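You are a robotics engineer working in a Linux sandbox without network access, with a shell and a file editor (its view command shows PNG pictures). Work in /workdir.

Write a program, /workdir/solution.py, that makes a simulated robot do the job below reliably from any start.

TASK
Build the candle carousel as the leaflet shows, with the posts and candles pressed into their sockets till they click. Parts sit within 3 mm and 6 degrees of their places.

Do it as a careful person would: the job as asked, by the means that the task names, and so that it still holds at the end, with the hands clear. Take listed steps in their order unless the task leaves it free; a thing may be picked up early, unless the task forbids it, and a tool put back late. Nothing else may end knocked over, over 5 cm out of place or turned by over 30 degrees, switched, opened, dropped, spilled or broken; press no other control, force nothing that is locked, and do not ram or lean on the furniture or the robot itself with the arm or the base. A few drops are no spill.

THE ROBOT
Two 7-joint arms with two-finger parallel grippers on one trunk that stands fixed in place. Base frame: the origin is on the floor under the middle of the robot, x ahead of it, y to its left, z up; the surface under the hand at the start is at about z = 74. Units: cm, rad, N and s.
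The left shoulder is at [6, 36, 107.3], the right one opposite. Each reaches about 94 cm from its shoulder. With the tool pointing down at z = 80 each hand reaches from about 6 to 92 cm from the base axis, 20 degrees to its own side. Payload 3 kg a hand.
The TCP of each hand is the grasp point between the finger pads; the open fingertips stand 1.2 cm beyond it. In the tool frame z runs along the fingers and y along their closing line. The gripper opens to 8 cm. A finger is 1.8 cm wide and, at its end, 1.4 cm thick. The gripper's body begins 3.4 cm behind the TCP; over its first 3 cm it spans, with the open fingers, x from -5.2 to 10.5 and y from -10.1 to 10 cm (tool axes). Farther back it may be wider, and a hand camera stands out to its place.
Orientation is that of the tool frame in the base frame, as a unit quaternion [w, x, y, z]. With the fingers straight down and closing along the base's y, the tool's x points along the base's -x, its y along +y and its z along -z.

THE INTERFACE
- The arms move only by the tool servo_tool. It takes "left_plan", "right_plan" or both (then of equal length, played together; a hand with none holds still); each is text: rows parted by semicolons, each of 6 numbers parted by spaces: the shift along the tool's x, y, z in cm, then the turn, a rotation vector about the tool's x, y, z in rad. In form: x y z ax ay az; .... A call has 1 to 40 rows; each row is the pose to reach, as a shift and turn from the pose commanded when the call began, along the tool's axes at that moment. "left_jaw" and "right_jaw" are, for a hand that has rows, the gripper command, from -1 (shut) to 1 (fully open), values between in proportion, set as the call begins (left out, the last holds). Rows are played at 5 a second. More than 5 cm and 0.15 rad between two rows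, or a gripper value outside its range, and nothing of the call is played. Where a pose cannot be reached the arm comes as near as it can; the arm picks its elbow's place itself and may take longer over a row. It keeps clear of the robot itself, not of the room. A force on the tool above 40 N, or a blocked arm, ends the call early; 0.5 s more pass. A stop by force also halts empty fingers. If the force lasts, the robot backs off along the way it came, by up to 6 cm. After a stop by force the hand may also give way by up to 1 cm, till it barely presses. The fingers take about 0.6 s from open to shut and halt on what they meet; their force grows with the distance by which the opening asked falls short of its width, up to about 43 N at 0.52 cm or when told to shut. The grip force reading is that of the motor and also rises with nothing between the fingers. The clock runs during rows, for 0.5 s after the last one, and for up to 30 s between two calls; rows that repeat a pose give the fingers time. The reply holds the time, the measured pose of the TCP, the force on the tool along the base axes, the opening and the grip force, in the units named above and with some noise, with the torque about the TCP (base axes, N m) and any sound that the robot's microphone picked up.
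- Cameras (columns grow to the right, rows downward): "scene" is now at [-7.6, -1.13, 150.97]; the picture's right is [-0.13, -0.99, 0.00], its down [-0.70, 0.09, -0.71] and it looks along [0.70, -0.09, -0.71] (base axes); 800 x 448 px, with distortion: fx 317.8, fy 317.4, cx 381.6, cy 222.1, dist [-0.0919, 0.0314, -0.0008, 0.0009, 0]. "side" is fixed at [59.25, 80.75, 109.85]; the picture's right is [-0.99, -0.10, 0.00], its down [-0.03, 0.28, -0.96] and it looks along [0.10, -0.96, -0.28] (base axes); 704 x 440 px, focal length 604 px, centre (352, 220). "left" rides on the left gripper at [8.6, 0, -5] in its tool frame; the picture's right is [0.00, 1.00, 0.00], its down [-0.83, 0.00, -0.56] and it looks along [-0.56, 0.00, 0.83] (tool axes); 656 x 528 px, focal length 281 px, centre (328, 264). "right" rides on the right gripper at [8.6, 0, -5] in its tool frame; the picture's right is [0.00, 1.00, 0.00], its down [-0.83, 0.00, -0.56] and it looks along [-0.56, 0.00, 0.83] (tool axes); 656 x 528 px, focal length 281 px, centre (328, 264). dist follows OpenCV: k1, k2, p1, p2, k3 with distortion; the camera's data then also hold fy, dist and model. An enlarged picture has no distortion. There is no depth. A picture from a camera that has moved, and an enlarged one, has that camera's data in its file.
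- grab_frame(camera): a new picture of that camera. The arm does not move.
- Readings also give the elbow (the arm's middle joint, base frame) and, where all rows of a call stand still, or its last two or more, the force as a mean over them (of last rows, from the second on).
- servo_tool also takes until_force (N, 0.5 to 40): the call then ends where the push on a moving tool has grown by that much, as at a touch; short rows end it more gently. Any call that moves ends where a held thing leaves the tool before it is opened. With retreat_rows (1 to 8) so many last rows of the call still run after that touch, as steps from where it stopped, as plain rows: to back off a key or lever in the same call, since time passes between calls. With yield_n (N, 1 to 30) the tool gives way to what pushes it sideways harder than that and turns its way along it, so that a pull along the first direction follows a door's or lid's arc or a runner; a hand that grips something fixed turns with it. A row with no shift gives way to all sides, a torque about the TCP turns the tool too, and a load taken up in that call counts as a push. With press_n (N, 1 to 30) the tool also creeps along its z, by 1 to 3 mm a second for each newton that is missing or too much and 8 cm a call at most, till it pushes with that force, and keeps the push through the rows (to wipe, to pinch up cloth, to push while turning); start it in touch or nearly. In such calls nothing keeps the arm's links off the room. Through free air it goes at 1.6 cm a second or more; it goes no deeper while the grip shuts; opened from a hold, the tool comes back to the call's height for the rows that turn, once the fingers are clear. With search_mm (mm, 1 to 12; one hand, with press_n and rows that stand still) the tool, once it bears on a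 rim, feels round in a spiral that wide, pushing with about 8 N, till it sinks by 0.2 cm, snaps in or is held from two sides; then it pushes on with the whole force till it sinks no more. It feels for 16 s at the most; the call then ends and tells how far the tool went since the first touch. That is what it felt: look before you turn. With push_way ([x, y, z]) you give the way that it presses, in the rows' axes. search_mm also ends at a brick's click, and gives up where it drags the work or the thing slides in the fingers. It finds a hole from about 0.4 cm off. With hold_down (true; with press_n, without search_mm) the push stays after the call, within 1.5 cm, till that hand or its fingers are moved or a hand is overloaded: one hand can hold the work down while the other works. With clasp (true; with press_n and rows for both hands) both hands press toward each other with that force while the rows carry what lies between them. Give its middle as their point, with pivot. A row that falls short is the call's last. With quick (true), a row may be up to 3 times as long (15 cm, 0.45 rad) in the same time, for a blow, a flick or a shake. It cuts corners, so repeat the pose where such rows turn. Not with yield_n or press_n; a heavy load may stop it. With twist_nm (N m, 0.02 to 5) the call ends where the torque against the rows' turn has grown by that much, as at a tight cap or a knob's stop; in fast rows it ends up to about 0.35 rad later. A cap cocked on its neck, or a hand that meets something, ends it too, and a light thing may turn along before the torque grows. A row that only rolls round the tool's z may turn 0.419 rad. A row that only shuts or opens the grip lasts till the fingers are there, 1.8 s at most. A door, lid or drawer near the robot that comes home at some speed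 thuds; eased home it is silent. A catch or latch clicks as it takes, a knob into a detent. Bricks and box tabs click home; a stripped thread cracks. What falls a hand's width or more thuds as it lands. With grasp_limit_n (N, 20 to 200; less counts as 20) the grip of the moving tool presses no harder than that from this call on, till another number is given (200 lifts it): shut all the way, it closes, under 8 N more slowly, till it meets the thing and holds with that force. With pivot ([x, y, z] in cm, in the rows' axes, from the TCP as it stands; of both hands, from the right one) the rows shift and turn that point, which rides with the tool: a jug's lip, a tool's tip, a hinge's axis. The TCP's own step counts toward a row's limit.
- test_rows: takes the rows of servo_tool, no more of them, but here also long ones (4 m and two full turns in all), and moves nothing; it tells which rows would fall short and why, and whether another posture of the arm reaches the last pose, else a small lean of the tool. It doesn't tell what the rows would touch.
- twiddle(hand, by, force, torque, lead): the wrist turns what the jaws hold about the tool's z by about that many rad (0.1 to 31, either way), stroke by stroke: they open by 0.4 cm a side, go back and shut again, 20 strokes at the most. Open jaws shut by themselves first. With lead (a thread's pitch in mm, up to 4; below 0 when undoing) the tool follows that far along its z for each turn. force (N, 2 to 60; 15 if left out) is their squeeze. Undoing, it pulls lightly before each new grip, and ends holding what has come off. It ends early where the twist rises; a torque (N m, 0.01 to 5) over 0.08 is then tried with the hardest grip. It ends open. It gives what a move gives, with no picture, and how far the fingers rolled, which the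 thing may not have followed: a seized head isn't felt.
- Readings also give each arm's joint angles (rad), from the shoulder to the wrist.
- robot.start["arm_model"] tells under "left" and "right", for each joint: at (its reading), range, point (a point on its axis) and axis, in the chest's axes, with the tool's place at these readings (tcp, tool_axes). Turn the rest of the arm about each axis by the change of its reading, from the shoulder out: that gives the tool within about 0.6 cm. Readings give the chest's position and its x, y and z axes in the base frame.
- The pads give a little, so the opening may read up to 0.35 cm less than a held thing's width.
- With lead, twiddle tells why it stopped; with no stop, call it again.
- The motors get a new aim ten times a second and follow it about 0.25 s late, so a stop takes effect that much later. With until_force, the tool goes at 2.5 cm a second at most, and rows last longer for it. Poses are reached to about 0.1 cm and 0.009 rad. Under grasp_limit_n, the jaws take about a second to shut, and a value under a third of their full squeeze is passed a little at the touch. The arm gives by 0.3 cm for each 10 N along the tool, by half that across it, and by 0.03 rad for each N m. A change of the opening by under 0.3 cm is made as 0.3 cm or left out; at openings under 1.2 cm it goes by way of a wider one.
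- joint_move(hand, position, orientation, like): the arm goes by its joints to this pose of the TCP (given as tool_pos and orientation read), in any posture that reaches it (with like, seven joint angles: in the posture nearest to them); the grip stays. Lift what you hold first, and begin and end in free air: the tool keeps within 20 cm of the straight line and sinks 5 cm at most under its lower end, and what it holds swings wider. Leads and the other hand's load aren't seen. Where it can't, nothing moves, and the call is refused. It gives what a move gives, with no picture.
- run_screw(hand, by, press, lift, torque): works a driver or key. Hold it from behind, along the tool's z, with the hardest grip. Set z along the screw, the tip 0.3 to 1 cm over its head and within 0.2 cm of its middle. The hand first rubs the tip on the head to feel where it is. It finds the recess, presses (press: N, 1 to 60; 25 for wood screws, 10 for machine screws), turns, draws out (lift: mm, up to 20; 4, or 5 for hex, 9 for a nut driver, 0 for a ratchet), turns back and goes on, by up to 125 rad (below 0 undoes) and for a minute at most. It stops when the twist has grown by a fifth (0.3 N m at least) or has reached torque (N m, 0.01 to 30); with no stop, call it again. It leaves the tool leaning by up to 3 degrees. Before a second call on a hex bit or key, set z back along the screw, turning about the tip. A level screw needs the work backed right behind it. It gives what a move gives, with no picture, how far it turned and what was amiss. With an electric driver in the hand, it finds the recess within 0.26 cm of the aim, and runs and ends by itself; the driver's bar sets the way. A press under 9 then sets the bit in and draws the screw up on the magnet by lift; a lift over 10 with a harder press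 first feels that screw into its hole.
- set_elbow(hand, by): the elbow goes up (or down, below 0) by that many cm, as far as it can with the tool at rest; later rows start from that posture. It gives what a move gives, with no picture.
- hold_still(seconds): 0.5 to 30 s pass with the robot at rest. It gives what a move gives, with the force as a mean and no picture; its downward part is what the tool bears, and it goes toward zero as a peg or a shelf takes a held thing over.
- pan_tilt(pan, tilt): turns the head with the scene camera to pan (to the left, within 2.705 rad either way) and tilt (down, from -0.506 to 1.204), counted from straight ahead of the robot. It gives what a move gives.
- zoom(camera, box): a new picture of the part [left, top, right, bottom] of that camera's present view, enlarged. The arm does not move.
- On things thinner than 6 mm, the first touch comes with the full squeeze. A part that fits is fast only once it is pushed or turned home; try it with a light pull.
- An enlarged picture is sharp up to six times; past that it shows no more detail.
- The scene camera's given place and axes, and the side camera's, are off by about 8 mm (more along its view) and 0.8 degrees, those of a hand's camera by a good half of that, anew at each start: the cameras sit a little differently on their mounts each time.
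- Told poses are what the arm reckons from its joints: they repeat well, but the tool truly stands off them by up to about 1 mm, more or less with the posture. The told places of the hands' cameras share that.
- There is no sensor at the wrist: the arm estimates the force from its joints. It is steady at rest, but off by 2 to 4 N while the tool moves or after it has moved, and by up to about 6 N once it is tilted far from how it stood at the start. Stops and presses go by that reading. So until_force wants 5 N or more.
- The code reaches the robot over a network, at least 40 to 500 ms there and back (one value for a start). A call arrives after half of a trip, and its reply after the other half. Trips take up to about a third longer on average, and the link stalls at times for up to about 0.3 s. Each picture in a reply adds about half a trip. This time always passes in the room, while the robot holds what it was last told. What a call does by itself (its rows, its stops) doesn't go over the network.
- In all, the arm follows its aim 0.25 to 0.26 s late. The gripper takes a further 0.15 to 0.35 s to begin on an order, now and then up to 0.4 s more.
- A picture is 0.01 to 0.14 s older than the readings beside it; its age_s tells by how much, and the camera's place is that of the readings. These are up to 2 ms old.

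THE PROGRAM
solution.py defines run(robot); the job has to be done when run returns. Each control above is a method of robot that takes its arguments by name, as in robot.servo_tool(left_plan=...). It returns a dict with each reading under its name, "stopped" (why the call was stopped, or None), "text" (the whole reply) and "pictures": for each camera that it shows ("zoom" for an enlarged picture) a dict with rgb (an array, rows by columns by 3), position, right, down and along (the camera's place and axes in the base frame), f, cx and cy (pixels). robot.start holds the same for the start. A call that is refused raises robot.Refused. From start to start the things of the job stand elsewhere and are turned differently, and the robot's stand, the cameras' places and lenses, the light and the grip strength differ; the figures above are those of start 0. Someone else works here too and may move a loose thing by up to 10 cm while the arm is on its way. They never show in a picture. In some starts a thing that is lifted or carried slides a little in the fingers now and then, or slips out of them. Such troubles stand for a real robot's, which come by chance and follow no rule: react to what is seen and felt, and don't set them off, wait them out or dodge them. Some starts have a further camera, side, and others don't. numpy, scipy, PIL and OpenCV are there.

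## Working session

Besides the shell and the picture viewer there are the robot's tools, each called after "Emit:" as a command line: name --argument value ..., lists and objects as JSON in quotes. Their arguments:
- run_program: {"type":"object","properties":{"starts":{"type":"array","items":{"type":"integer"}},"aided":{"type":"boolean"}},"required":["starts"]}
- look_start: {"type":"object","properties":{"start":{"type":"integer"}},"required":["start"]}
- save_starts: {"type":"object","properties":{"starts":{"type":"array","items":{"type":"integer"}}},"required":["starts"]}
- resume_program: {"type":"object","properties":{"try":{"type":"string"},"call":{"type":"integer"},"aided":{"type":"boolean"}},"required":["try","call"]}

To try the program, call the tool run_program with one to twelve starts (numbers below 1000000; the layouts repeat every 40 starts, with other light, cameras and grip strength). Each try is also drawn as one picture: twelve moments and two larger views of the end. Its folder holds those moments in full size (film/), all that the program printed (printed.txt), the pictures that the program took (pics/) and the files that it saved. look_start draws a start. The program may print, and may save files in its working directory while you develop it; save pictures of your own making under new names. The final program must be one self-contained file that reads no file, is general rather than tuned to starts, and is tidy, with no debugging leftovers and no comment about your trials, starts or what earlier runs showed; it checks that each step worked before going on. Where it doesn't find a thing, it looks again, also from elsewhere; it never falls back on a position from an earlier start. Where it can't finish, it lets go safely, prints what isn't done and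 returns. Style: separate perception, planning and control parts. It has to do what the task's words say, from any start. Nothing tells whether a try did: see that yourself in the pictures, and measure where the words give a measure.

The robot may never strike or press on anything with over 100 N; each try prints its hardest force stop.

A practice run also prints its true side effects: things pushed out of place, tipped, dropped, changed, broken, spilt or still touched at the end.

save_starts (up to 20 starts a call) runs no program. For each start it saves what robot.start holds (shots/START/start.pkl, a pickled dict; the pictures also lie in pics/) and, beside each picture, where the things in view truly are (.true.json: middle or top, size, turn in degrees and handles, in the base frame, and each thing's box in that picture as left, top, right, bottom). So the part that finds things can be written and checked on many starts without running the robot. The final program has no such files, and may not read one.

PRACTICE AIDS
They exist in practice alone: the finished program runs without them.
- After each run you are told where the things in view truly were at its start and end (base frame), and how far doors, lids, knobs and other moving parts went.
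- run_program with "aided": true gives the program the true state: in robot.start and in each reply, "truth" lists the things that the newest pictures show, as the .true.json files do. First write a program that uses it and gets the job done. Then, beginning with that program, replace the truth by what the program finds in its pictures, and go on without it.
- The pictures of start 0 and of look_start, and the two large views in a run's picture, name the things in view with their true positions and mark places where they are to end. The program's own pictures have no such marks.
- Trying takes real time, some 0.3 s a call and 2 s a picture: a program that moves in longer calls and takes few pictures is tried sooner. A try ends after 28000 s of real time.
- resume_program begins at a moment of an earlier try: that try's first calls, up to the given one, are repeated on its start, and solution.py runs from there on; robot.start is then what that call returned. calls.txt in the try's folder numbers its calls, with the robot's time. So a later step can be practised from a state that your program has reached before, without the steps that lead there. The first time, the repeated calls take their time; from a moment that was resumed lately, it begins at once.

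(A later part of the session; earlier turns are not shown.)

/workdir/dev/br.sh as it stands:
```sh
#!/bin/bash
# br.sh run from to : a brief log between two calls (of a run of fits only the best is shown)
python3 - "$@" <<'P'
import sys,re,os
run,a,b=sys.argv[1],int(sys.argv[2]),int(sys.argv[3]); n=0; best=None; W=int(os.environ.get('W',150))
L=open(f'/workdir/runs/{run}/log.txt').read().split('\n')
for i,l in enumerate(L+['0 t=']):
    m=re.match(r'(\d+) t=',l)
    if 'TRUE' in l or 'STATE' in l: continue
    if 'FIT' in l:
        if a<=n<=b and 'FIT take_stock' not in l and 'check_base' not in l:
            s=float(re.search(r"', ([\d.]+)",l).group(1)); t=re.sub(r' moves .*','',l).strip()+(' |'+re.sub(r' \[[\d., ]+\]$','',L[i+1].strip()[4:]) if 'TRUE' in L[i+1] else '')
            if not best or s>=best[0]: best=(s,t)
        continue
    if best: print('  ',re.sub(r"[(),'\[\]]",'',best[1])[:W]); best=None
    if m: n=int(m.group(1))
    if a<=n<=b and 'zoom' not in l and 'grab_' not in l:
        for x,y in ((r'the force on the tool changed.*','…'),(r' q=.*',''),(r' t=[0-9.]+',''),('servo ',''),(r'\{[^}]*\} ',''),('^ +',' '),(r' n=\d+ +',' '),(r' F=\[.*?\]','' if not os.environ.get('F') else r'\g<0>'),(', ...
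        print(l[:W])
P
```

Emit:
run_program --starts '[6,7,12,18,19,46]' --aided true

```text
start 6: the program ran to its end; ended at 965 s after 569 calls; force stops 0; side effects: none; picture: runs/023_start6/film.png
truly, at the start (base frame, cm): carousel base middle [76.5, -7.9, 75.8], turned -81.0 degrees; carousel turntable middle [66.0, 17.2, 75.5], turned -52.0 degrees; wooden fir tree middle [80.8, 20.5, 77.1], turned 78.0 degrees; wooden fir tree middle [79.3, 11.7, 77.1], turned 128.0 degrees; carousel crossbar middle [59.1, -6.4, 74.6], turned -99.0 degrees; fan spindle middle [89.1, 12.4, 84.3], turned -90.0 degrees; fan vane middle [64.0, -38.1, 77.7], turned -90.0 degrees; fan vane middle [68.4, -28.8, 77.7], turned 90.0 degrees; fan vane middle [72.8, -38.1, 77.7], turned -90.0 degrees; fan vane middle [77.2, -28.8, 77.7], turned 90.0 degrees; fan vane middle [81.6, -38.1, 77.7], turned -90.0 degrees; fan vane middle [86.0, -28.8, 77.7], turned 90.0 degrees; carousel post middle [89.0, 24.7, 82.4], turned 90.0 degrees; carousel post middle [89.0, 19.3, 82.4], turned 90.0 degrees; small taper candle middle [70.2, 32.0, 78.3], turned 90.0 degrees; small taper candle middle [75.7, 32.0, 78.3], turned 90.0 degrees
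truly, at the end (base frame, cm): carousel base middle [65.9, -1.3, 75.8], turned -43.0 degrees; carousel turntable middle [65.9, -1.3, 78.0], turned -44.0 degrees; wooden fir tree middle [68.5, 1.3, 80.3], turned -15.0 degrees; wooden fir tree middle [63.3, -4.0, 80.3], turned 90.0 degrees; carousel crossbar middle [66.0, -1.3, 90.1], turned -43.0 degrees; fan spindle middle [66.0, -1.2, 87.4], turned -106.0 degrees; fan vane middle [64.2, -7.7, 95.0], turned -106.0 degrees; fan vane middle [59.5, -2.8, 95.0], turned -166.0 degrees; fan vane middle [70.9, -6.0, 94.9], turned -46.0 degrees; fan vane middle [61.3, 3.7, 94.9], turned 134.0 degrees; fan vane middle [67.9, 5.4, 94.8], turned 74.0 degrees; fan vane middle [72.7, 0.6, 94.8], turned 14.0 degrees; carousel post middle [60.4, 3.9, 83.6], turned 92.0 degrees; carousel post middle [71.5, -6.5, 83.6], turned 32.0 degrees; small taper candle middle [67.3, 7.5, 79.5], turned 32.0 degrees; small taper candle middle [57.3, -3.1, 79.5], turned 91.0 degrees
78 the tree is not where it was
175 the post slipped out of the fingers
515 the vane has shifted in the fingers
546 the vane has shifted in the fingers
569 The carousel is built.
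569 calls 569 real 586 cpu 113

start 7: the program ran to its end; ended at 898 s after 559 calls; force stops 0; side effects: none; picture: runs/023_start7/film.png
truly, at the start (base frame, cm): carousel base middle [79.0, -7.7, 75.8], turned -104.0 degrees; carousel turntable middle [65.7, 18.6, 75.5], turned -55.0 degrees; wooden fir tree middle [83.2, 26.2, 77.1], turned 82.0 degrees; wooden fir tree middle [76.9, 15.0, 77.1], turned 74.0 degrees; carousel crossbar middle [59.7, -5.7, 74.6], turned -97.0 degrees; fan spindle middle [89.1, 12.4, 84.3], turned -90.0 degrees; fan vane middle [64.0, -38.1, 77.7], turned -90.0 degrees; fan vane middle [68.4, -28.9, 77.7], turned 90.0 degrees; fan vane middle [72.8, -38.1, 77.7], turned -90.0 degrees; fan vane middle [77.2, -28.9, 77.7], turned 90.0 degrees; fan vane middle [81.6, -38.1, 77.7], turned -90.0 degrees; fan vane middle [86.0, -28.9, 77.7], turned 90.0 degrees; carousel post middle [89.0, 24.7, 82.4], turned 90.0 degrees; carousel post middle [89.0, 19.3, 82.4], turned 90.0 degrees; small taper candle middle [70.2, 32.0, 78.3], turned 90.0 degrees; small taper candle middle [75.7, 32.0, 78.3], turned 90.0 degrees
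truly, at the end (base frame, cm): carousel base middle [66.0, -1.4, 75.8], turned -43.0 degrees; carousel turntable middle [66.0, -1.3, 78.0], turned -43.0 degrees; wooden fir tree middle [68.5, 1.3, 80.3], turned -22.0 degrees; wooden fir tree middle [63.4, -4.0, 80.3], turned 0.0 degrees; carousel crossbar middle [66.0, -1.3, 90.1], turned -43.0 degrees; fan spindle middle [66.1, -1.3, 87.4], turned -102.0 degrees; fan vane middle [64.8, -8.0, 95.0], turned -102.0 degrees; fan vane middle [59.7, -3.5, 95.0], turned -162.0 degrees; fan vane middle [71.3, -5.8, 94.9], turned -42.0 degrees; fan vane middle [61.0, 3.2, 95.0], turned 139.0 degrees; fan vane middle [72.6, 0.8, 94.9], turned 18.0 degrees; fan vane middle [67.5, 5.4, 94.9], turned 79.0 degrees; carousel post middle [60.4, 3.8, 83.6], turned 92.0 degrees; carousel post middle [71.5, -6.6, 83.6], turned 77.0 degrees; small taper candle middle [67.3, 7.4, 79.5], turned 32.0 degrees; small taper candle middle [57.4, -3.3, 79.5], turned 91.0 degrees
60 the turntable could not be taken
526 the vane does not go in
559 The carousel is built.
559 calls 559 real 569 cpu 103

start 12: the program ran to its end; ended at 871 s after 531 calls; force stops 0; side effects: none; picture: runs/023_start12/film.png
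truly, at the start (base frame, cm): carousel base middle [79.5, -5.5, 75.8], turned -94.0 degrees; carousel turntable middle [63.5, 20.2, 75.5], turned -81.0 degrees; wooden fir tree middle [74.3, 21.2, 77.1], turned 67.0 degrees; wooden fir tree middle [76.3, 15.2, 77.1], turned 123.0 degrees; carousel crossbar middle [58.4, -4.3, 74.6], turned -102.0 degrees; fan spindle middle [89.1, 12.4, 84.3], turned -90.0 degrees; fan vane middle [64.0, -38.1, 77.7], turned -90.0 degrees; fan vane middle [68.4, -28.8, 77.7], turned 90.0 degrees; fan vane middle [72.8, -38.1, 77.7], turned -90.0 degrees; fan vane middle [77.2, -28.8, 77.7], turned 90.0 degrees; fan vane middle [81.6, -38.1, 77.7], turned -90.0 degrees; fan vane middle [86.0, -28.8, 77.7], turned 90.0 degrees; carousel post middle [89.0, 24.7, 82.4], turned 90.0 degrees; carousel post middle [89.0, 19.3, 82.4], turned 90.0 degrees; small taper candle middle [70.2, 32.0, 78.3], turned 90.0 degrees; small taper candle middle [75.7, 32.0, 78.3], turned 90.0 degrees
truly, at the end (base frame, cm): carousel base middle [66.0, -1.5, 75.8], turned -43.0 degrees; carousel turntable middle [66.1, -1.4, 78.0], turned -44.0 degrees; wooden fir tree middle [63.5, -4.1, 80.3], turned -11.0 degrees; wooden fir tree middle [68.6, 1.2, 80.3], turned 52.0 degrees; carousel crossbar middle [66.0, -1.4, 90.1], turned -43.0 degrees; fan spindle middle [66.0, -1.4, 87.4], turned -105.0 degrees; fan vane middle [64.1, -8.0, 94.9], turned -105.0 degrees; fan vane middle [59.3, -3.1, 94.9], turned -165.0 degrees; fan vane middle [70.7, -6.2, 95.0], turned -45.0 degrees; fan vane middle [61.1, 3.5, 94.9], turned 135.0 degrees; fan vane middle [67.7, 5.2, 95.0], turned 75.0 degrees; fan vane middle [72.5, 0.3, 95.0], turned 15.0 degrees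; carousel post middle [71.6, -6.6, 83.6], turned 77.0 degrees; carousel post middle [60.5, 3.7, 83.6], turned 93.0 degrees; small taper candle middle [57.4, -3.4, 79.5], turned 107.0 degrees; small taper candle middle [67.4, 7.3, 79.5], turned -13.0 degrees
502 the vane does not go in
531 The carousel is built.
531 calls 531 real 552 cpu 101

start 18: the program ran to its end; ended at 978 s after 521 calls; force stops 0; side effects: none; picture: runs/023_start18/film.png
truly, at the start (base frame, cm): carousel base middle [77.9, -8.6, 75.8], turned -89.0 degrees; carousel turntable middle [64.2, 21.2, 75.5], turned -77.0 degrees; wooden fir tree middle [82.6, 26.8, 77.1], turned 90.0 degrees; wooden fir tree middle [82.3, 18.5, 77.1], turned 107.0 degrees; carousel crossbar middle [60.9, -14.5, 74.6], turned -109.0 degrees; fan spindle middle [89.1, 12.4, 84.3], turned -90.0 degrees; fan vane middle [64.0, -38.1, 77.7], turned -90.0 degrees; fan vane middle [68.4, -28.9, 77.7], turned 90.0 degrees; fan vane middle [72.8, -38.1, 77.7], turned -90.0 degrees; fan vane middle [77.2, -28.9, 77.7], turned 90.0 degrees; fan vane middle [81.6, -38.1, 77.7], turned -90.0 degrees; fan vane middle [86.0, -28.9, 77.7], turned 90.0 degrees; carousel post middle [89.0, 24.7, 82.4], turned 90.0 degrees; carousel post middle [89.0, 19.3, 82.4], turned 90.0 degrees; small taper candle middle [70.2, 32.0, 78.3], turned 90.0 degrees; small taper candle middle [75.7, 32.0, 78.3], turned 90.0 degrees
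truly, at the end (base frame, cm): carousel base middle [65.8, -1.3, 75.8], turned -43.0 degrees; carousel turntable middle [65.8, -1.3, 78.0], turned -43.0 degrees; wooden fir tree middle [68.3, 1.4, 80.3], turned 139.0 degrees; wooden fir tree middle [63.3, -4.1, 80.3], turned 0.0 degrees; carousel crossbar middle [65.9, -1.3, 90.1], turned -43.0 degrees; fan spindle middle [65.9, -1.3, 87.4], turned -104.0 degrees; fan vane middle [64.3, -7.8, 95.0], turned -104.0 degrees; fan vane middle [59.4, -3.1, 95.0], turned -164.0 degrees; fan vane middle [70.8, -5.9, 95.0], turned -44.0 degrees; fan vane middle [61.0, 3.6, 94.9], turned 136.0 degrees; fan vane middle [72.5, 0.7, 94.9], turned 16.0 degrees; fan vane middle [67.6, 5.4, 94.9], turned 76.0 degrees; carousel post middle [71.3, -6.5, 83.6], turned 77.0 degrees; carousel post middle [60.3, 3.9, 83.6], turned 107.0 degrees; small taper candle middle [57.2, -3.2, 79.5], turned 92.0 degrees; small taper candle middle [67.2, 7.4, 79.5], turned 2.0 degrees
521 The carousel is built.
521 calls 521 real 564 cpu 97

start 19: the program ran to its end; ended at 894 s after 516 calls; force stops 0; side effects: none; picture: runs/023_start19/film.png
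truly, at the start (base frame, cm): carousel base middle [80.8, -7.6, 75.8], turned -77.0 degrees; carousel turntable middle [63.6, 21.8, 75.5], turned -83.0 degrees; wooden fir tree middle [76.2, 24.7, 77.1], turned 57.0 degrees; wooden fir tree middle [73.0, 9.4, 77.1], turned 69.0 degrees; carousel crossbar middle [64.5, -12.9, 74.6], turned -90.0 degrees; fan spindle middle [89.1, 12.4, 84.3], turned -90.0 degrees; fan vane middle [64.0, -38.1, 77.7], turned -90.0 degrees; fan vane middle [68.4, -28.9, 77.7], turned 90.0 degrees; fan vane middle [72.8, -38.1, 77.7], turned -90.0 degrees; fan vane middle [77.2, -28.9, 77.7], turned 90.0 degrees; fan vane middle [81.6, -38.1, 77.7], turned -90.0 degrees; fan vane middle [86.0, -28.9, 77.7], turned 90.0 degrees; carousel post middle [89.0, 24.7, 82.4], turned 90.0 degrees; carousel post middle [89.0, 19.3, 82.4], turned 90.0 degrees; small taper candle middle [70.2, 32.0, 78.3], turned 90.0 degrees; small taper candle middle [75.7, 32.0, 78.3], turned 90.0 degrees
truly, at the end (base frame, cm): carousel base middle [65.9, -3.4, 75.8], turned -43.0 degrees; carousel turntable middle [65.9, -3.3, 78.0], turned -42.0 degrees; wooden fir tree middle [68.3, -0.6, 80.3], turned -125.0 degrees; wooden fir tree middle [63.4, -6.0, 80.3], turned 54.0 degrees; carousel crossbar middle [65.9, -3.3, 90.1], turned 137.0 degrees; fan spindle middle [66.0, -3.3, 87.4], turned -105.0 degrees; fan vane middle [64.3, -9.9, 94.9], turned -105.0 degrees; fan vane middle [59.5, -5.1, 95.0], turned -165.0 degrees; fan vane middle [70.9, -8.2, 94.9], turned -45.0 degrees; fan vane middle [61.3, 1.5, 95.0], turned 135.0 degrees; fan vane middle [67.9, 3.2, 94.9], turned 75.0 degrees; fan vane middle [72.7, -1.6, 94.9], turned 15.0 degrees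; carousel post middle [60.3, 1.8, 83.6], turned 92.0 degrees; carousel post middle [71.4, -8.6, 83.6], turned 77.0 degrees; small taper candle middle [67.2, 5.4, 79.5], turned 32.0 degrees; small taper candle middle [57.2, -5.3, 79.5], turned 92.0 degrees
516 The carousel is built.
516 calls 516 real 548 cpu 105

start 46: the program ran to its end; ended at 840 s after 506 calls; force stops 0; side effects: none; picture: runs/023_start46/film.png
truly, at the start (base frame, cm): carousel base middle [76.5, -7.9, 75.8], turned -81.0 degrees; carousel turntable middle [66.0, 17.2, 75.5], turned -52.0 degrees; wooden fir tree middle [80.8, 20.5, 77.1], turned 78.0 degrees; wooden fir tree middle [79.3, 11.7, 77.1], turned 128.0 degrees; carousel crossbar middle [59.1, -6.4, 74.6], turned -99.0 degrees; fan spindle middle [89.1, 12.4, 84.3], turned -90.0 degrees; fan vane middle [64.0, -38.1, 77.7], turned -90.0 degrees; fan vane middle [68.4, -28.8, 77.7], turned 90.0 degrees; fan vane middle [72.8, -38.1, 77.7], turned -90.0 degrees; fan vane middle [77.2, -28.8, 77.7], turned 90.0 degrees; fan vane middle [81.6, -38.1, 77.7], turned -90.0 degrees; fan vane middle [86.0, -28.8, 77.7], turned 90.0 degrees; carousel post middle [89.0, 24.7, 82.4], turned 90.0 degrees; carousel post middle [89.0, 19.3, 82.4], turned 90.0 degrees; small taper candle middle [70.2, 32.0, 78.3], turned 90.0 degrees; small taper candle middle [75.7, 32.0, 78.3], turned 90.0 degrees
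truly, at the end (base frame, cm): carousel base middle [65.9, -1.3, 75.8], turned -43.0 degrees; carousel turntable middle [65.9, -1.3, 78.0], turned -44.0 degrees; wooden fir tree middle [68.4, 1.3, 80.3], turned -7.0 degrees; wooden fir tree middle [63.3, -4.0, 80.3], turned 9.0 degrees; carousel crossbar middle [65.9, -1.3, 90.1], turned -43.0 degrees; fan spindle middle [65.9, -1.3, 87.4], turned -104.0 degrees; fan vane middle [64.3, -7.8, 95.0], turned -104.0 degrees; fan vane middle [59.4, -3.1, 95.0], turned -164.0 degrees; fan vane middle [70.9, -5.9, 95.0], turned -44.0 degrees; fan vane middle [61.0, 3.5, 94.9], turned 136.0 degrees; fan vane middle [67.6, 5.5, 94.9], turned 76.0 degrees; fan vane middle [72.5, 0.7, 94.9], turned 16.0 degrees; carousel post middle [60.4, 3.9, 83.6], turned 92.0 degrees; carousel post middle [71.4, -6.5, 83.6], turned 77.0 degrees; small taper candle middle [67.2, 7.4, 79.5], turned 32.0 degrees; small taper candle middle [57.3, -3.2, 79.5], turned 92.0 degrees
506 The carousel is built.
506 calls 506 real 531 cpu 104
```

```bash
cd /workdir; W=175 dev/br.sh 023_start6 168 200 | grep -v "rest<\|watch<"; echo; W=150 dev/br.sh 023_start7 55 66
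```

```text
169 left travel<take_hold<pick p=[89.06 19.32 94.23] gap=2.9
170 left travel<take_hold<pick p=[89.05 19.32 93.19] gap=2.9
   FIT refresh post 0.92 88.87 19.39 82.46 90.1 0.4 | post 89.0 19.3 82.4 90.0 0
172 left take_hold<pick<fetch p=[88.88 19.32 92.3] gap=2.9
173 left take_hold<pick<fetch p=[88.93 19.37 87.22] gap=2.9
174 left set_gap<grasp<take_hold p=[88.93 19.37 87.23] gap=1.33
175 left pick<fetch p=[88.86 19.42 92.67] gap=0.0
 TEXT ['stopped in row 11 (left hand): the held thing left the tool; the commanded pose is now the measured one'] STOP stopped in row 11 (left hand): the held thing left the t
## the post slipped out of the fingers
176 left back_off<take_stock p=[88.85 19.41 97.65] gap=0.0
177 left travel<take_stock p=[88.87 19.47 106.01] gap=0.0
178 left travel<take_stock p=[63.02 18.02 106.05] gap=7.94
179 right travel<take_stock p=[63.04 -18.04 105.99] gap=8.01
   FIT search post 0.94 88.89 19.39 82.43 90.5 0.2 | post 88.9 19.3 82.4 38.0 0
185 left travel<take_hold<pick p=[88.87 19.42 106.06] gap=7.94
186 left travel<take_hold<pick p=[88.94 19.37 93.31] gap=2.9
   FIT refresh post 0.91 88.82 19.4 82.46 90.5 0.2 | post 88.9 19.3 82.4 38.0 0
188 left take_hold<pick<fetch p=[88.86 19.37 92.25] gap=2.9
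189 left take_hold<pick<fetch p=[88.79 19.42 87.25] gap=2.9
190 left set_gap<grasp<take_hold p=[88.79 19.43 87.26] gap=1.33
191 left pick<fetch p=[88.9 19.43 92.62] gap=1.26
193 left travel<deliver<forward p=[88.95 19.41 106.09] gap=1.26
194 left travel<deliver<forward p=[71.38 -6.54 106.12] gap=1.26
195 left travel<deliver<forward p=[71.34 -6.61 92.6] gap=1.26
   FIT fit_held post 0.67 71.46 -6.71 87.32 78.0 0.3 | post 71.5 -6.7 85.9 33.0 0
198 left line_up<deliver<forward p=[71.22 -6.45 91.0] gap=1.26
   FIT line_up post 0.7 71.32 -6.44 85.33 78.1 0.3 base 0.88 65.63 -1.36 75.85 137.5 0.2 | post 71.4 -6.5 84.4 33.0 0

55 left travel<take_hold<pick p=[65.6 18.72 82.58] gap=3.68
   FIT refresh turntable 0.91 65.72 18.66 75.54 125.2 0.0 | turntable 65.7 18.6 75.5 -55.0 0
57 left take_hold<pick<fetch p=[65.74 18.67 81.66] gap=3.68
58 left take_hold<pick<fetch p=[65.65 18.66 76.61] gap=3.68
59 left set_gap<grasp<take_hold p=[65.74 18.68 76.63] gap=0.0
60 left set_gap<grasp<take_hold p=[65.74 18.67 76.63] gap=3.68
## the turntable could not be taken
61 left back_off<take_stock p=[65.65 18.71 81.61] gap=3.68
62 left travel<take_stock p=[62.98 17.94 106.02] gap=8.0
63 right travel<take_stock p=[63.03 -17.99 105.96] gap=8.0
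```

```bash
cd /workdir; F=1 W=170 dev/br.sh 023_start7 514 527; echo;  F=1 W=170 dev/br.sh 023_start12 492 502
```

```text
   FIT line_up vane 0.82 63.89 -7.59 97.17 -109.6 0.4 spindle 0.78 66.05 -1.26 87.51 69.4 0.8 | vane 63.9 -7.6 97.1 -110.0 1
516 right line_up<deliver<forward p=[64.81 -4.77 98.32] F=[1.3 0.1 0.5] gap=0.92
517 right deliver<forward p=[64.8 -4.77 97.83] F=[1.9 1.9 1.0] gap=0.92
518 right centre<deliver<forward p=[64.89 -4.89 97.86] F=[1.3 1.9 -0.1] gap=0.92
519 right centre<deliver<forward p=[64.78 -4.77 97.88] F=[1.3 1.3 0.2] gap=0.92
520 right centre<deliver<forward p=[64.79 -4.78 97.87] F=[1.4 1.4 0.2] gap=0.92
521 right centre<deliver<forward p=[64.9 -4.89 97.93] F=[0.6 1.8 -0.2] gap=0.92
 CENTRE vane [-0.03  0.05] 4 [ 0.07 -0.08]
522 right lower<<genexpr><insert p=[64.89 -4.92 97.59] F=[2.4 1.9 0.2] gap=0.92
 TEXT ["stopped in row 6 (right hand): …
523 right lower<<genexpr><insert p=[64.86 -4.88 97.58] F=[1.6 0.9 0.0] gap=0.92
 TEXT ["stopped in row 7 (right hand): …
524 right wiggle<lower<<genexpr> p=[64.9 -4.69 97.56] F=[0.6 0.1 7.8] gap=0.92
 TEXT ['the right tool went since the first touch: [0.07 0.15 -0.01]'] STOP None
525 right lower<<genexpr><insert p=[64.89 -4.64 97.56] F=[0.3 0.5 1.2] gap=0.92
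 TEXT ["stopped in row 4 (right hand): …
 LOWER vane [ 0.09 -0.07  1.51  0.21  0.06] [0.06 0.19 1.15 0.38 1.04]
526 right insert<deliver<forward p=[64.87 -4.73 98.25] F=[1.9 0.6 1.3] gap=0.92
## the vane does not go in
527 right back_off<take_stock p=[64.8 -4.68 103.3] F=[2.1 1.2 -0.2] gap=0.92

   FIT line_up vane 0.82 63.83 -7.7 97.18 -110.1 0.9 spindle 0.81 66.09 -1.39 87.53 69.3 0.5 | vane 63.8 -7.6 97.1 -110.0 1
494 right line_up<deliver<forward p=[64.79 -4.86 98.28] F=[1.1 0.4 0.6] gap=0.88
495 right deliver<forward p=[64.75 -4.86 97.88] F=[1.2 0.9 0.8] gap=0.88
496 right centre<deliver<forward p=[64.86 -5.0 97.89] F=[-0.4 0.8 0.8] gap=0.88
497 right centre<deliver<forward p=[64.77 -4.89 97.88] F=[-0.2 0.8 0.1] gap=0.88
 CENTRE vane [-0.05  0.06] 2 [-0.03  0.03]
498 right lower<<genexpr><insert p=[64.84 -4.92 97.63] F=[-0.3 0.4 1.5] gap=0.88
 TEXT ["stopped in row 7 (right hand): …
499 right lower<<genexpr><insert p=[64.83 -4.91 97.62] F=[-0.8 -0.9 1.1] gap=0.88
 TEXT ["stopped in row 7 (right hand): …
500 right wiggle<lower<<genexpr> p=[64.79 -4.63 97.61] F=[-0.9 -0.9 8.5] gap=0.88
 TEXT ['the right tool went since the first touch: [-0.03 0.24 -0.02]'] STOP None
501 right lower<<genexpr><insert p=[64.85 -4.68 97.61] F=[-0.3 1.0 1.0] gap=0.88
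 TEXT ["stopped in row 5 (right hand): …
 LOWER vane [-0.02  0.04  1.45  0.21  0.15] [0.06 0.26 1.19 0.61 0.81]
502 right insert<deliver<forward p=[64.69 -4.56 98.24] F=[0.9 0.7 -0.7] gap=0.88
## the vane does not go in
```

```bash
cd /workdir; for r in 023_start7 023_start12; do awk '/^[0-9]+ t=/{n=$1} /FIT (line_up|check_seated)/ && /vane/{s=$0; sub(/ moves.*/,"",s); gsub(/[(),\x27\[\]]/,"",s); l=n" "s} /TRUE spindle/{if(l!=""){t=$0; gsub(/[(),\[\]]/,"",t); split(t,a," "); print l" | "a[3],a[4],a[6],a[7]; l=""}}' runs/$r/log.txt | tail -12 | cut -c1-150; echo; done; python3 -c "
import cv2,numpy as np
a=[cv2.imread(f'/workdir/runs/{r}/fit_{n}.jpg') for r,n in (('023_start7',515),('023_start12',493))]
cv2.imwrite('/workdir/view/a.png',np.vstack([x[60:470] for x in a]))"
```

```text
432    FIT line_up vane 0.87 61.08 3.37 97.13 138.0 0.7 spindle 0.87 66.1 -1.27 87.49 77.5 0.6 | 66.0 -1.3 -102.0 1
443    FIT check_seated vane 0.76 61.13 3.43 95.03 137.9 3.5 spindle 0.94 66.12 -1.21 87.52 77.8 0.6 | 66.0 -1.3 -102.0 1
443    FIT check_seated vane 0.76 61.14 3.43 95.04 137.9 3.5 spindle 0.94 66.13 -1.21 87.53 77.8 0.7 | 66.0 -1.3 -102.0 1
460    FIT line_up vane 0.92 71.22 -5.63 97.07 -42.1 0.7 spindle 0.89 66.03 -1.17 87.51 77.6 0.7 | 66.0 -1.3 -102.0 1
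467    FIT check_seated vane 0.89 71.16 -5.73 94.9 -42.4 4.2 spindle 0.93 66.03 -1.15 87.48 77.6 0.9 | 66.1 -1.3 -103.0 1
483    FIT line_up vane 0.9 59.81 -3.14 97.27 -163.0 1.4 spindle 0.87 66.15 -1.17 87.5 77.4 0.8 | 66.1 -1.3 -103.0 1
495    FIT check_seated vane 0.81 59.73 -3.2 95.06 -162.4 3.1 spindle 0.94 66.17 -1.18 87.5 77.5 0.5 | 66.0 -1.3 -103.0 1
512    FIT line_up vane 0.84 64.72 -7.88 97.23 -102.2 1.1 spindle 0.8 66.08 -1.26 87.5 70.3 0.7 | 66.0 -1.3 -103.0 1
515    FIT line_up vane 0.82 63.89 -7.59 97.17 -109.6 0.4 spindle 0.78 66.05 -1.26 87.51 69.4 0.8 | 66.0 -1.3 -103.0 1
539    FIT line_up vane 0.86 63.83 -7.48 97.19 -110.9 0.9 spindle 0.86 66.09 -1.2 87.51 77.5 0.6 | 66.1 -1.3 -103.0 1
542    FIT line_up vane 0.9 64.75 -7.95 97.14 -102.5 0.8 spindle 0.88 66.08 -1.25 87.5 77.7 0.7 | 66.1 -1.3 -103.0 1
553    FIT check_seated vane 0.89 64.82 -7.97 94.96 -101.4 3.6 spindle 0.89 66.08 -1.26 87.47 78.1 0.7 | 66.1 -1.3 -102.0 1

418    FIT line_up vane 0.86 61.28 3.29 97.23 136.5 0.6 spindle 0.88 66.22 -1.41 87.53 76.7 0.7 | 66.1 -1.4 -103.0 1
425    FIT check_seated vane 0.78 61.22 3.33 95.03 136.8 3.7 spindle 0.95 66.17 -1.38 87.53 76.8 0.4 | 66.1 -1.4 -103.0 0
425    FIT check_seated vane 0.78 61.22 3.33 95.03 136.9 3.7 spindle 0.95 66.18 -1.39 87.54 76.8 0.4 | 66.1 -1.4 -103.0 0
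442    FIT line_up vane 0.93 71.2 -5.97 97.21 -43.4 0.2 spindle 0.88 66.08 -1.31 87.54 76.8 0.4 | 66.1 -1.4 -103.0 0
450    FIT check_seated vane 0.9 71.06 -5.93 95.05 -43.3 3.6 spindle 0.92 66.05 -1.3 87.57 76.9 0.4 | 66.1 -1.4 -103.0 0
466    FIT line_up vane 0.91 59.56 -3.25 97.3 -163.3 0.8 spindle 0.89 66.16 -1.3 87.53 76.9 0.5 | 66.1 -1.4 -103.0 0
473    FIT check_seated vane 0.86 59.62 -3.23 95.05 -163.2 3.4 spindle 0.93 66.15 -1.3 87.54 76.9 0.3 | 66.1 -1.4 -103.0 0
490    FIT line_up vane 0.83 64.51 -7.98 97.29 -102.8 1.0 spindle 0.81 66.11 -1.39 87.53 70.1 0.5 | 66.1 -1.4 -103.0 0
493    FIT line_up vane 0.82 63.83 -7.7 97.18 -110.1 0.9 spindle 0.81 66.09 -1.39 87.53 69.3 0.5 | 66.1 -1.4 -103.0 0
515    FIT line_up vane 0.8 63.67 -7.56 97.19 -110.9 0.6 spindle 0.93 66.08 -1.34 87.54 74.7 0.5 | 66.0 -1.3 -105.0 0
518    FIT line_up vane 0.81 64.3 -7.82 97.24 -105.4 0.9 spindle 0.92 66.05 -1.36 87.54 74.8 0.5 | 66.0 -1.3 -105.0 0
525    FIT check_seated vane 0.85 64.16 -7.99 94.96 -104.9 3.5 spindle 0.87 66.0 -1.42 87.5 74.8 0.5 | 66.0 -1.4 -105.0 1
```

View /workdir/view/a.png

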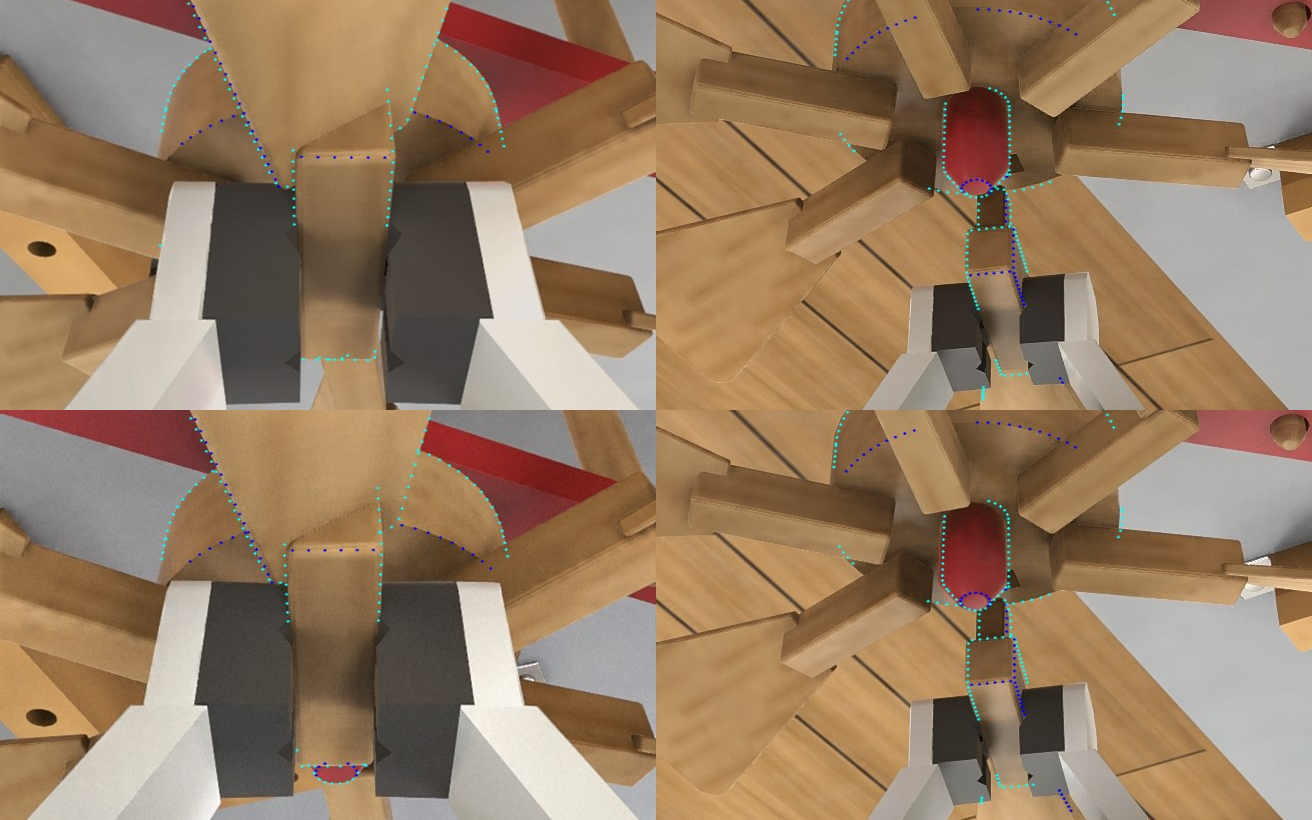

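```bash
cd /workdir; W=150 dev/br.sh 023_start6 199 216 | grep -v "rest<\|watch<\|TEXT.*stopped in"; echo; W=140 dev/br.sh 023_start6 508 569 | grep "FIT\|##\|LOWER\|SEATED\|grasp\|pick<fetch" | grep -v "take_hold<pick<fetch"; python3 -c "
import cv2,numpy as np
a=[cv2.imread(f'/workdir/runs/023_start6/fit_{n}.jpg') for n in (197,200)]
cv2.imwrite('/workdir/view/a.png',cv2.resize(np.vstack(a),None,fx=.8,fy=.8))"
```

```text
   FIT line_up post 0.7 71.32 -6.44 85.33 78.1 0.3 base 0.88 65.63 -1.36 75.85 137.5 0.2 | post 71.4 -6.5 84.4 33.0 0
201 left line_up<deliver<forward p=[71.04 -6.47 91.41] gap=1.26
   FIT line_up post 0.7 71.16 -6.43 85.36 78.1 0.4 base 0.88 65.62 -1.37 75.84 137.6 0.2 | post 71.2 -6.5 84.8 33.0 0
204 left line_up<deliver<forward p=[71.04 -6.57 91.7] gap=1.26
   FIT line_up post 0.94 71.15 -6.53 85.1 78.0 0.5 base 0.88 65.6 -1.37 75.85 137.6 0.2 | post 71.2 -6.6 85.0 33.0 0
207 left line_up<deliver<forward p=[71.06 -6.58 92.32] gap=1.26
   FIT line_up post 0.95 71.16 -6.45 85.74 78.1 0.2 base 0.88 65.6 -1.35 75.85 137.6 0.2 | post 71.2 -6.6 85.7 33.0 1
210 left line_up<deliver<forward p=[71.06 -6.58 92.3] gap=1.26
211 left deliver<forward p=[71.14 -6.6 91.9] gap=1.26
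212 left centre<deliver<forward p=[71.15 -6.59 91.93] gap=1.26
213 left centre<deliver<forward p=[71.03 -6.58 91.94] gap=1.26
214 left centre<deliver<forward p=[71.02 -6.58 91.92] gap=1.26
215 left centre<deliver<forward p=[71.12 -6.57 91.93] gap=1.26
 CENTRE post [ 0.04 -0.02] 4 [0.02 0.01]
216 left lower<<genexpr><insert p=[71.2 -6.59 90.39] gap=1.26
 LOWER post [ 0.02  0.01  1.66  0.07 -0.  ] [ 0.1  -0.01  0.12  0.07 -0.  ]

509 right set_gap<grasp<take_hold p=[68.47 -31.63 79.06] gap=0.94
510 right pick<fetch p=[68.43 -31.53 81.41] gap=0.91
   FIT fit_held vane 0.87 59.99 -2.99 98.42 -164.0 12.8 | vane 59.9 -3.0 98.4 -164.0 13
## the vane has shifted in the fingers
   FIT fit_held vane 0.88 59.71 -2.98 99.3 -164.1 1.0 | vane 59.6 -2.9 99.2 -164.0 1
   FIT line_up vane 0.89 59.63 -2.98 97.34 -164.4 1.3 spindle 0.86 66.15 -1.25 87.51 75.1 1.1 | vane 59.5 -2.9 97.3 -165.0 1
 LOWER vane [ 0.04  0.    1.49  0.11 -0.15] [ 0.05  0.02 -0.    0.11 -0.15]
   FIT check_seated vane 0.85 59.6 -2.89 95.1 -165.2 2.8 spindle 0.9 66.11 -1.25 87.51 74.8 1.0 | vane 59.5 -2.9 95.0 -165.0 3
 SEATED vane [0.02 0.05 0.06 0.  ] False
   FIT refresh vane 0.94 64.14 -38.2 77.64 -89.7 3.1 | vane 64.0 -38.1 77.7 -90.0 4
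539 right set_gap<grasp<take_hold p=[64.11 -35.43 79.07] gap=0.94
540 right pick<fetch p=[64.22 -35.48 81.43] gap=0.94
   FIT fit_held vane 0.89 64.54 -7.5 98.71 -104.7 9.3 | vane 64.5 -7.4 98.7 -105.0 9
## the vane has shifted in the fingers
   FIT fit_held vane 0.83 64.37 -7.75 99.23 -105.8 1.0 | vane 64.3 -7.6 99.2 -105.0 1
   FIT line_up vane 0.77 64.39 -7.78 97.26 -105.2 1.2 spindle 0.94 66.06 -1.33 87.5 75.0 1.1 | vane 64.3 -7.6 97.2 -105.0 1
 LOWER vane [0.05 0.03 1.53 0.31 0.11] [ 0.04 -0.02  0.02  0.31  0.11]
   FIT check_seated vane 0.88 64.31 -7.8 95.09 -105.3 2.8 spindle 0.89 66.07 -1.34 87.51 74.7 1.0 | vane 64.2 -7.7 95.0 -106.0 3
 SEATED vane [0.04 0.02 0.07 0.  ] False
## The carousel is built.
## calls 569 real 586 cpu 113
```

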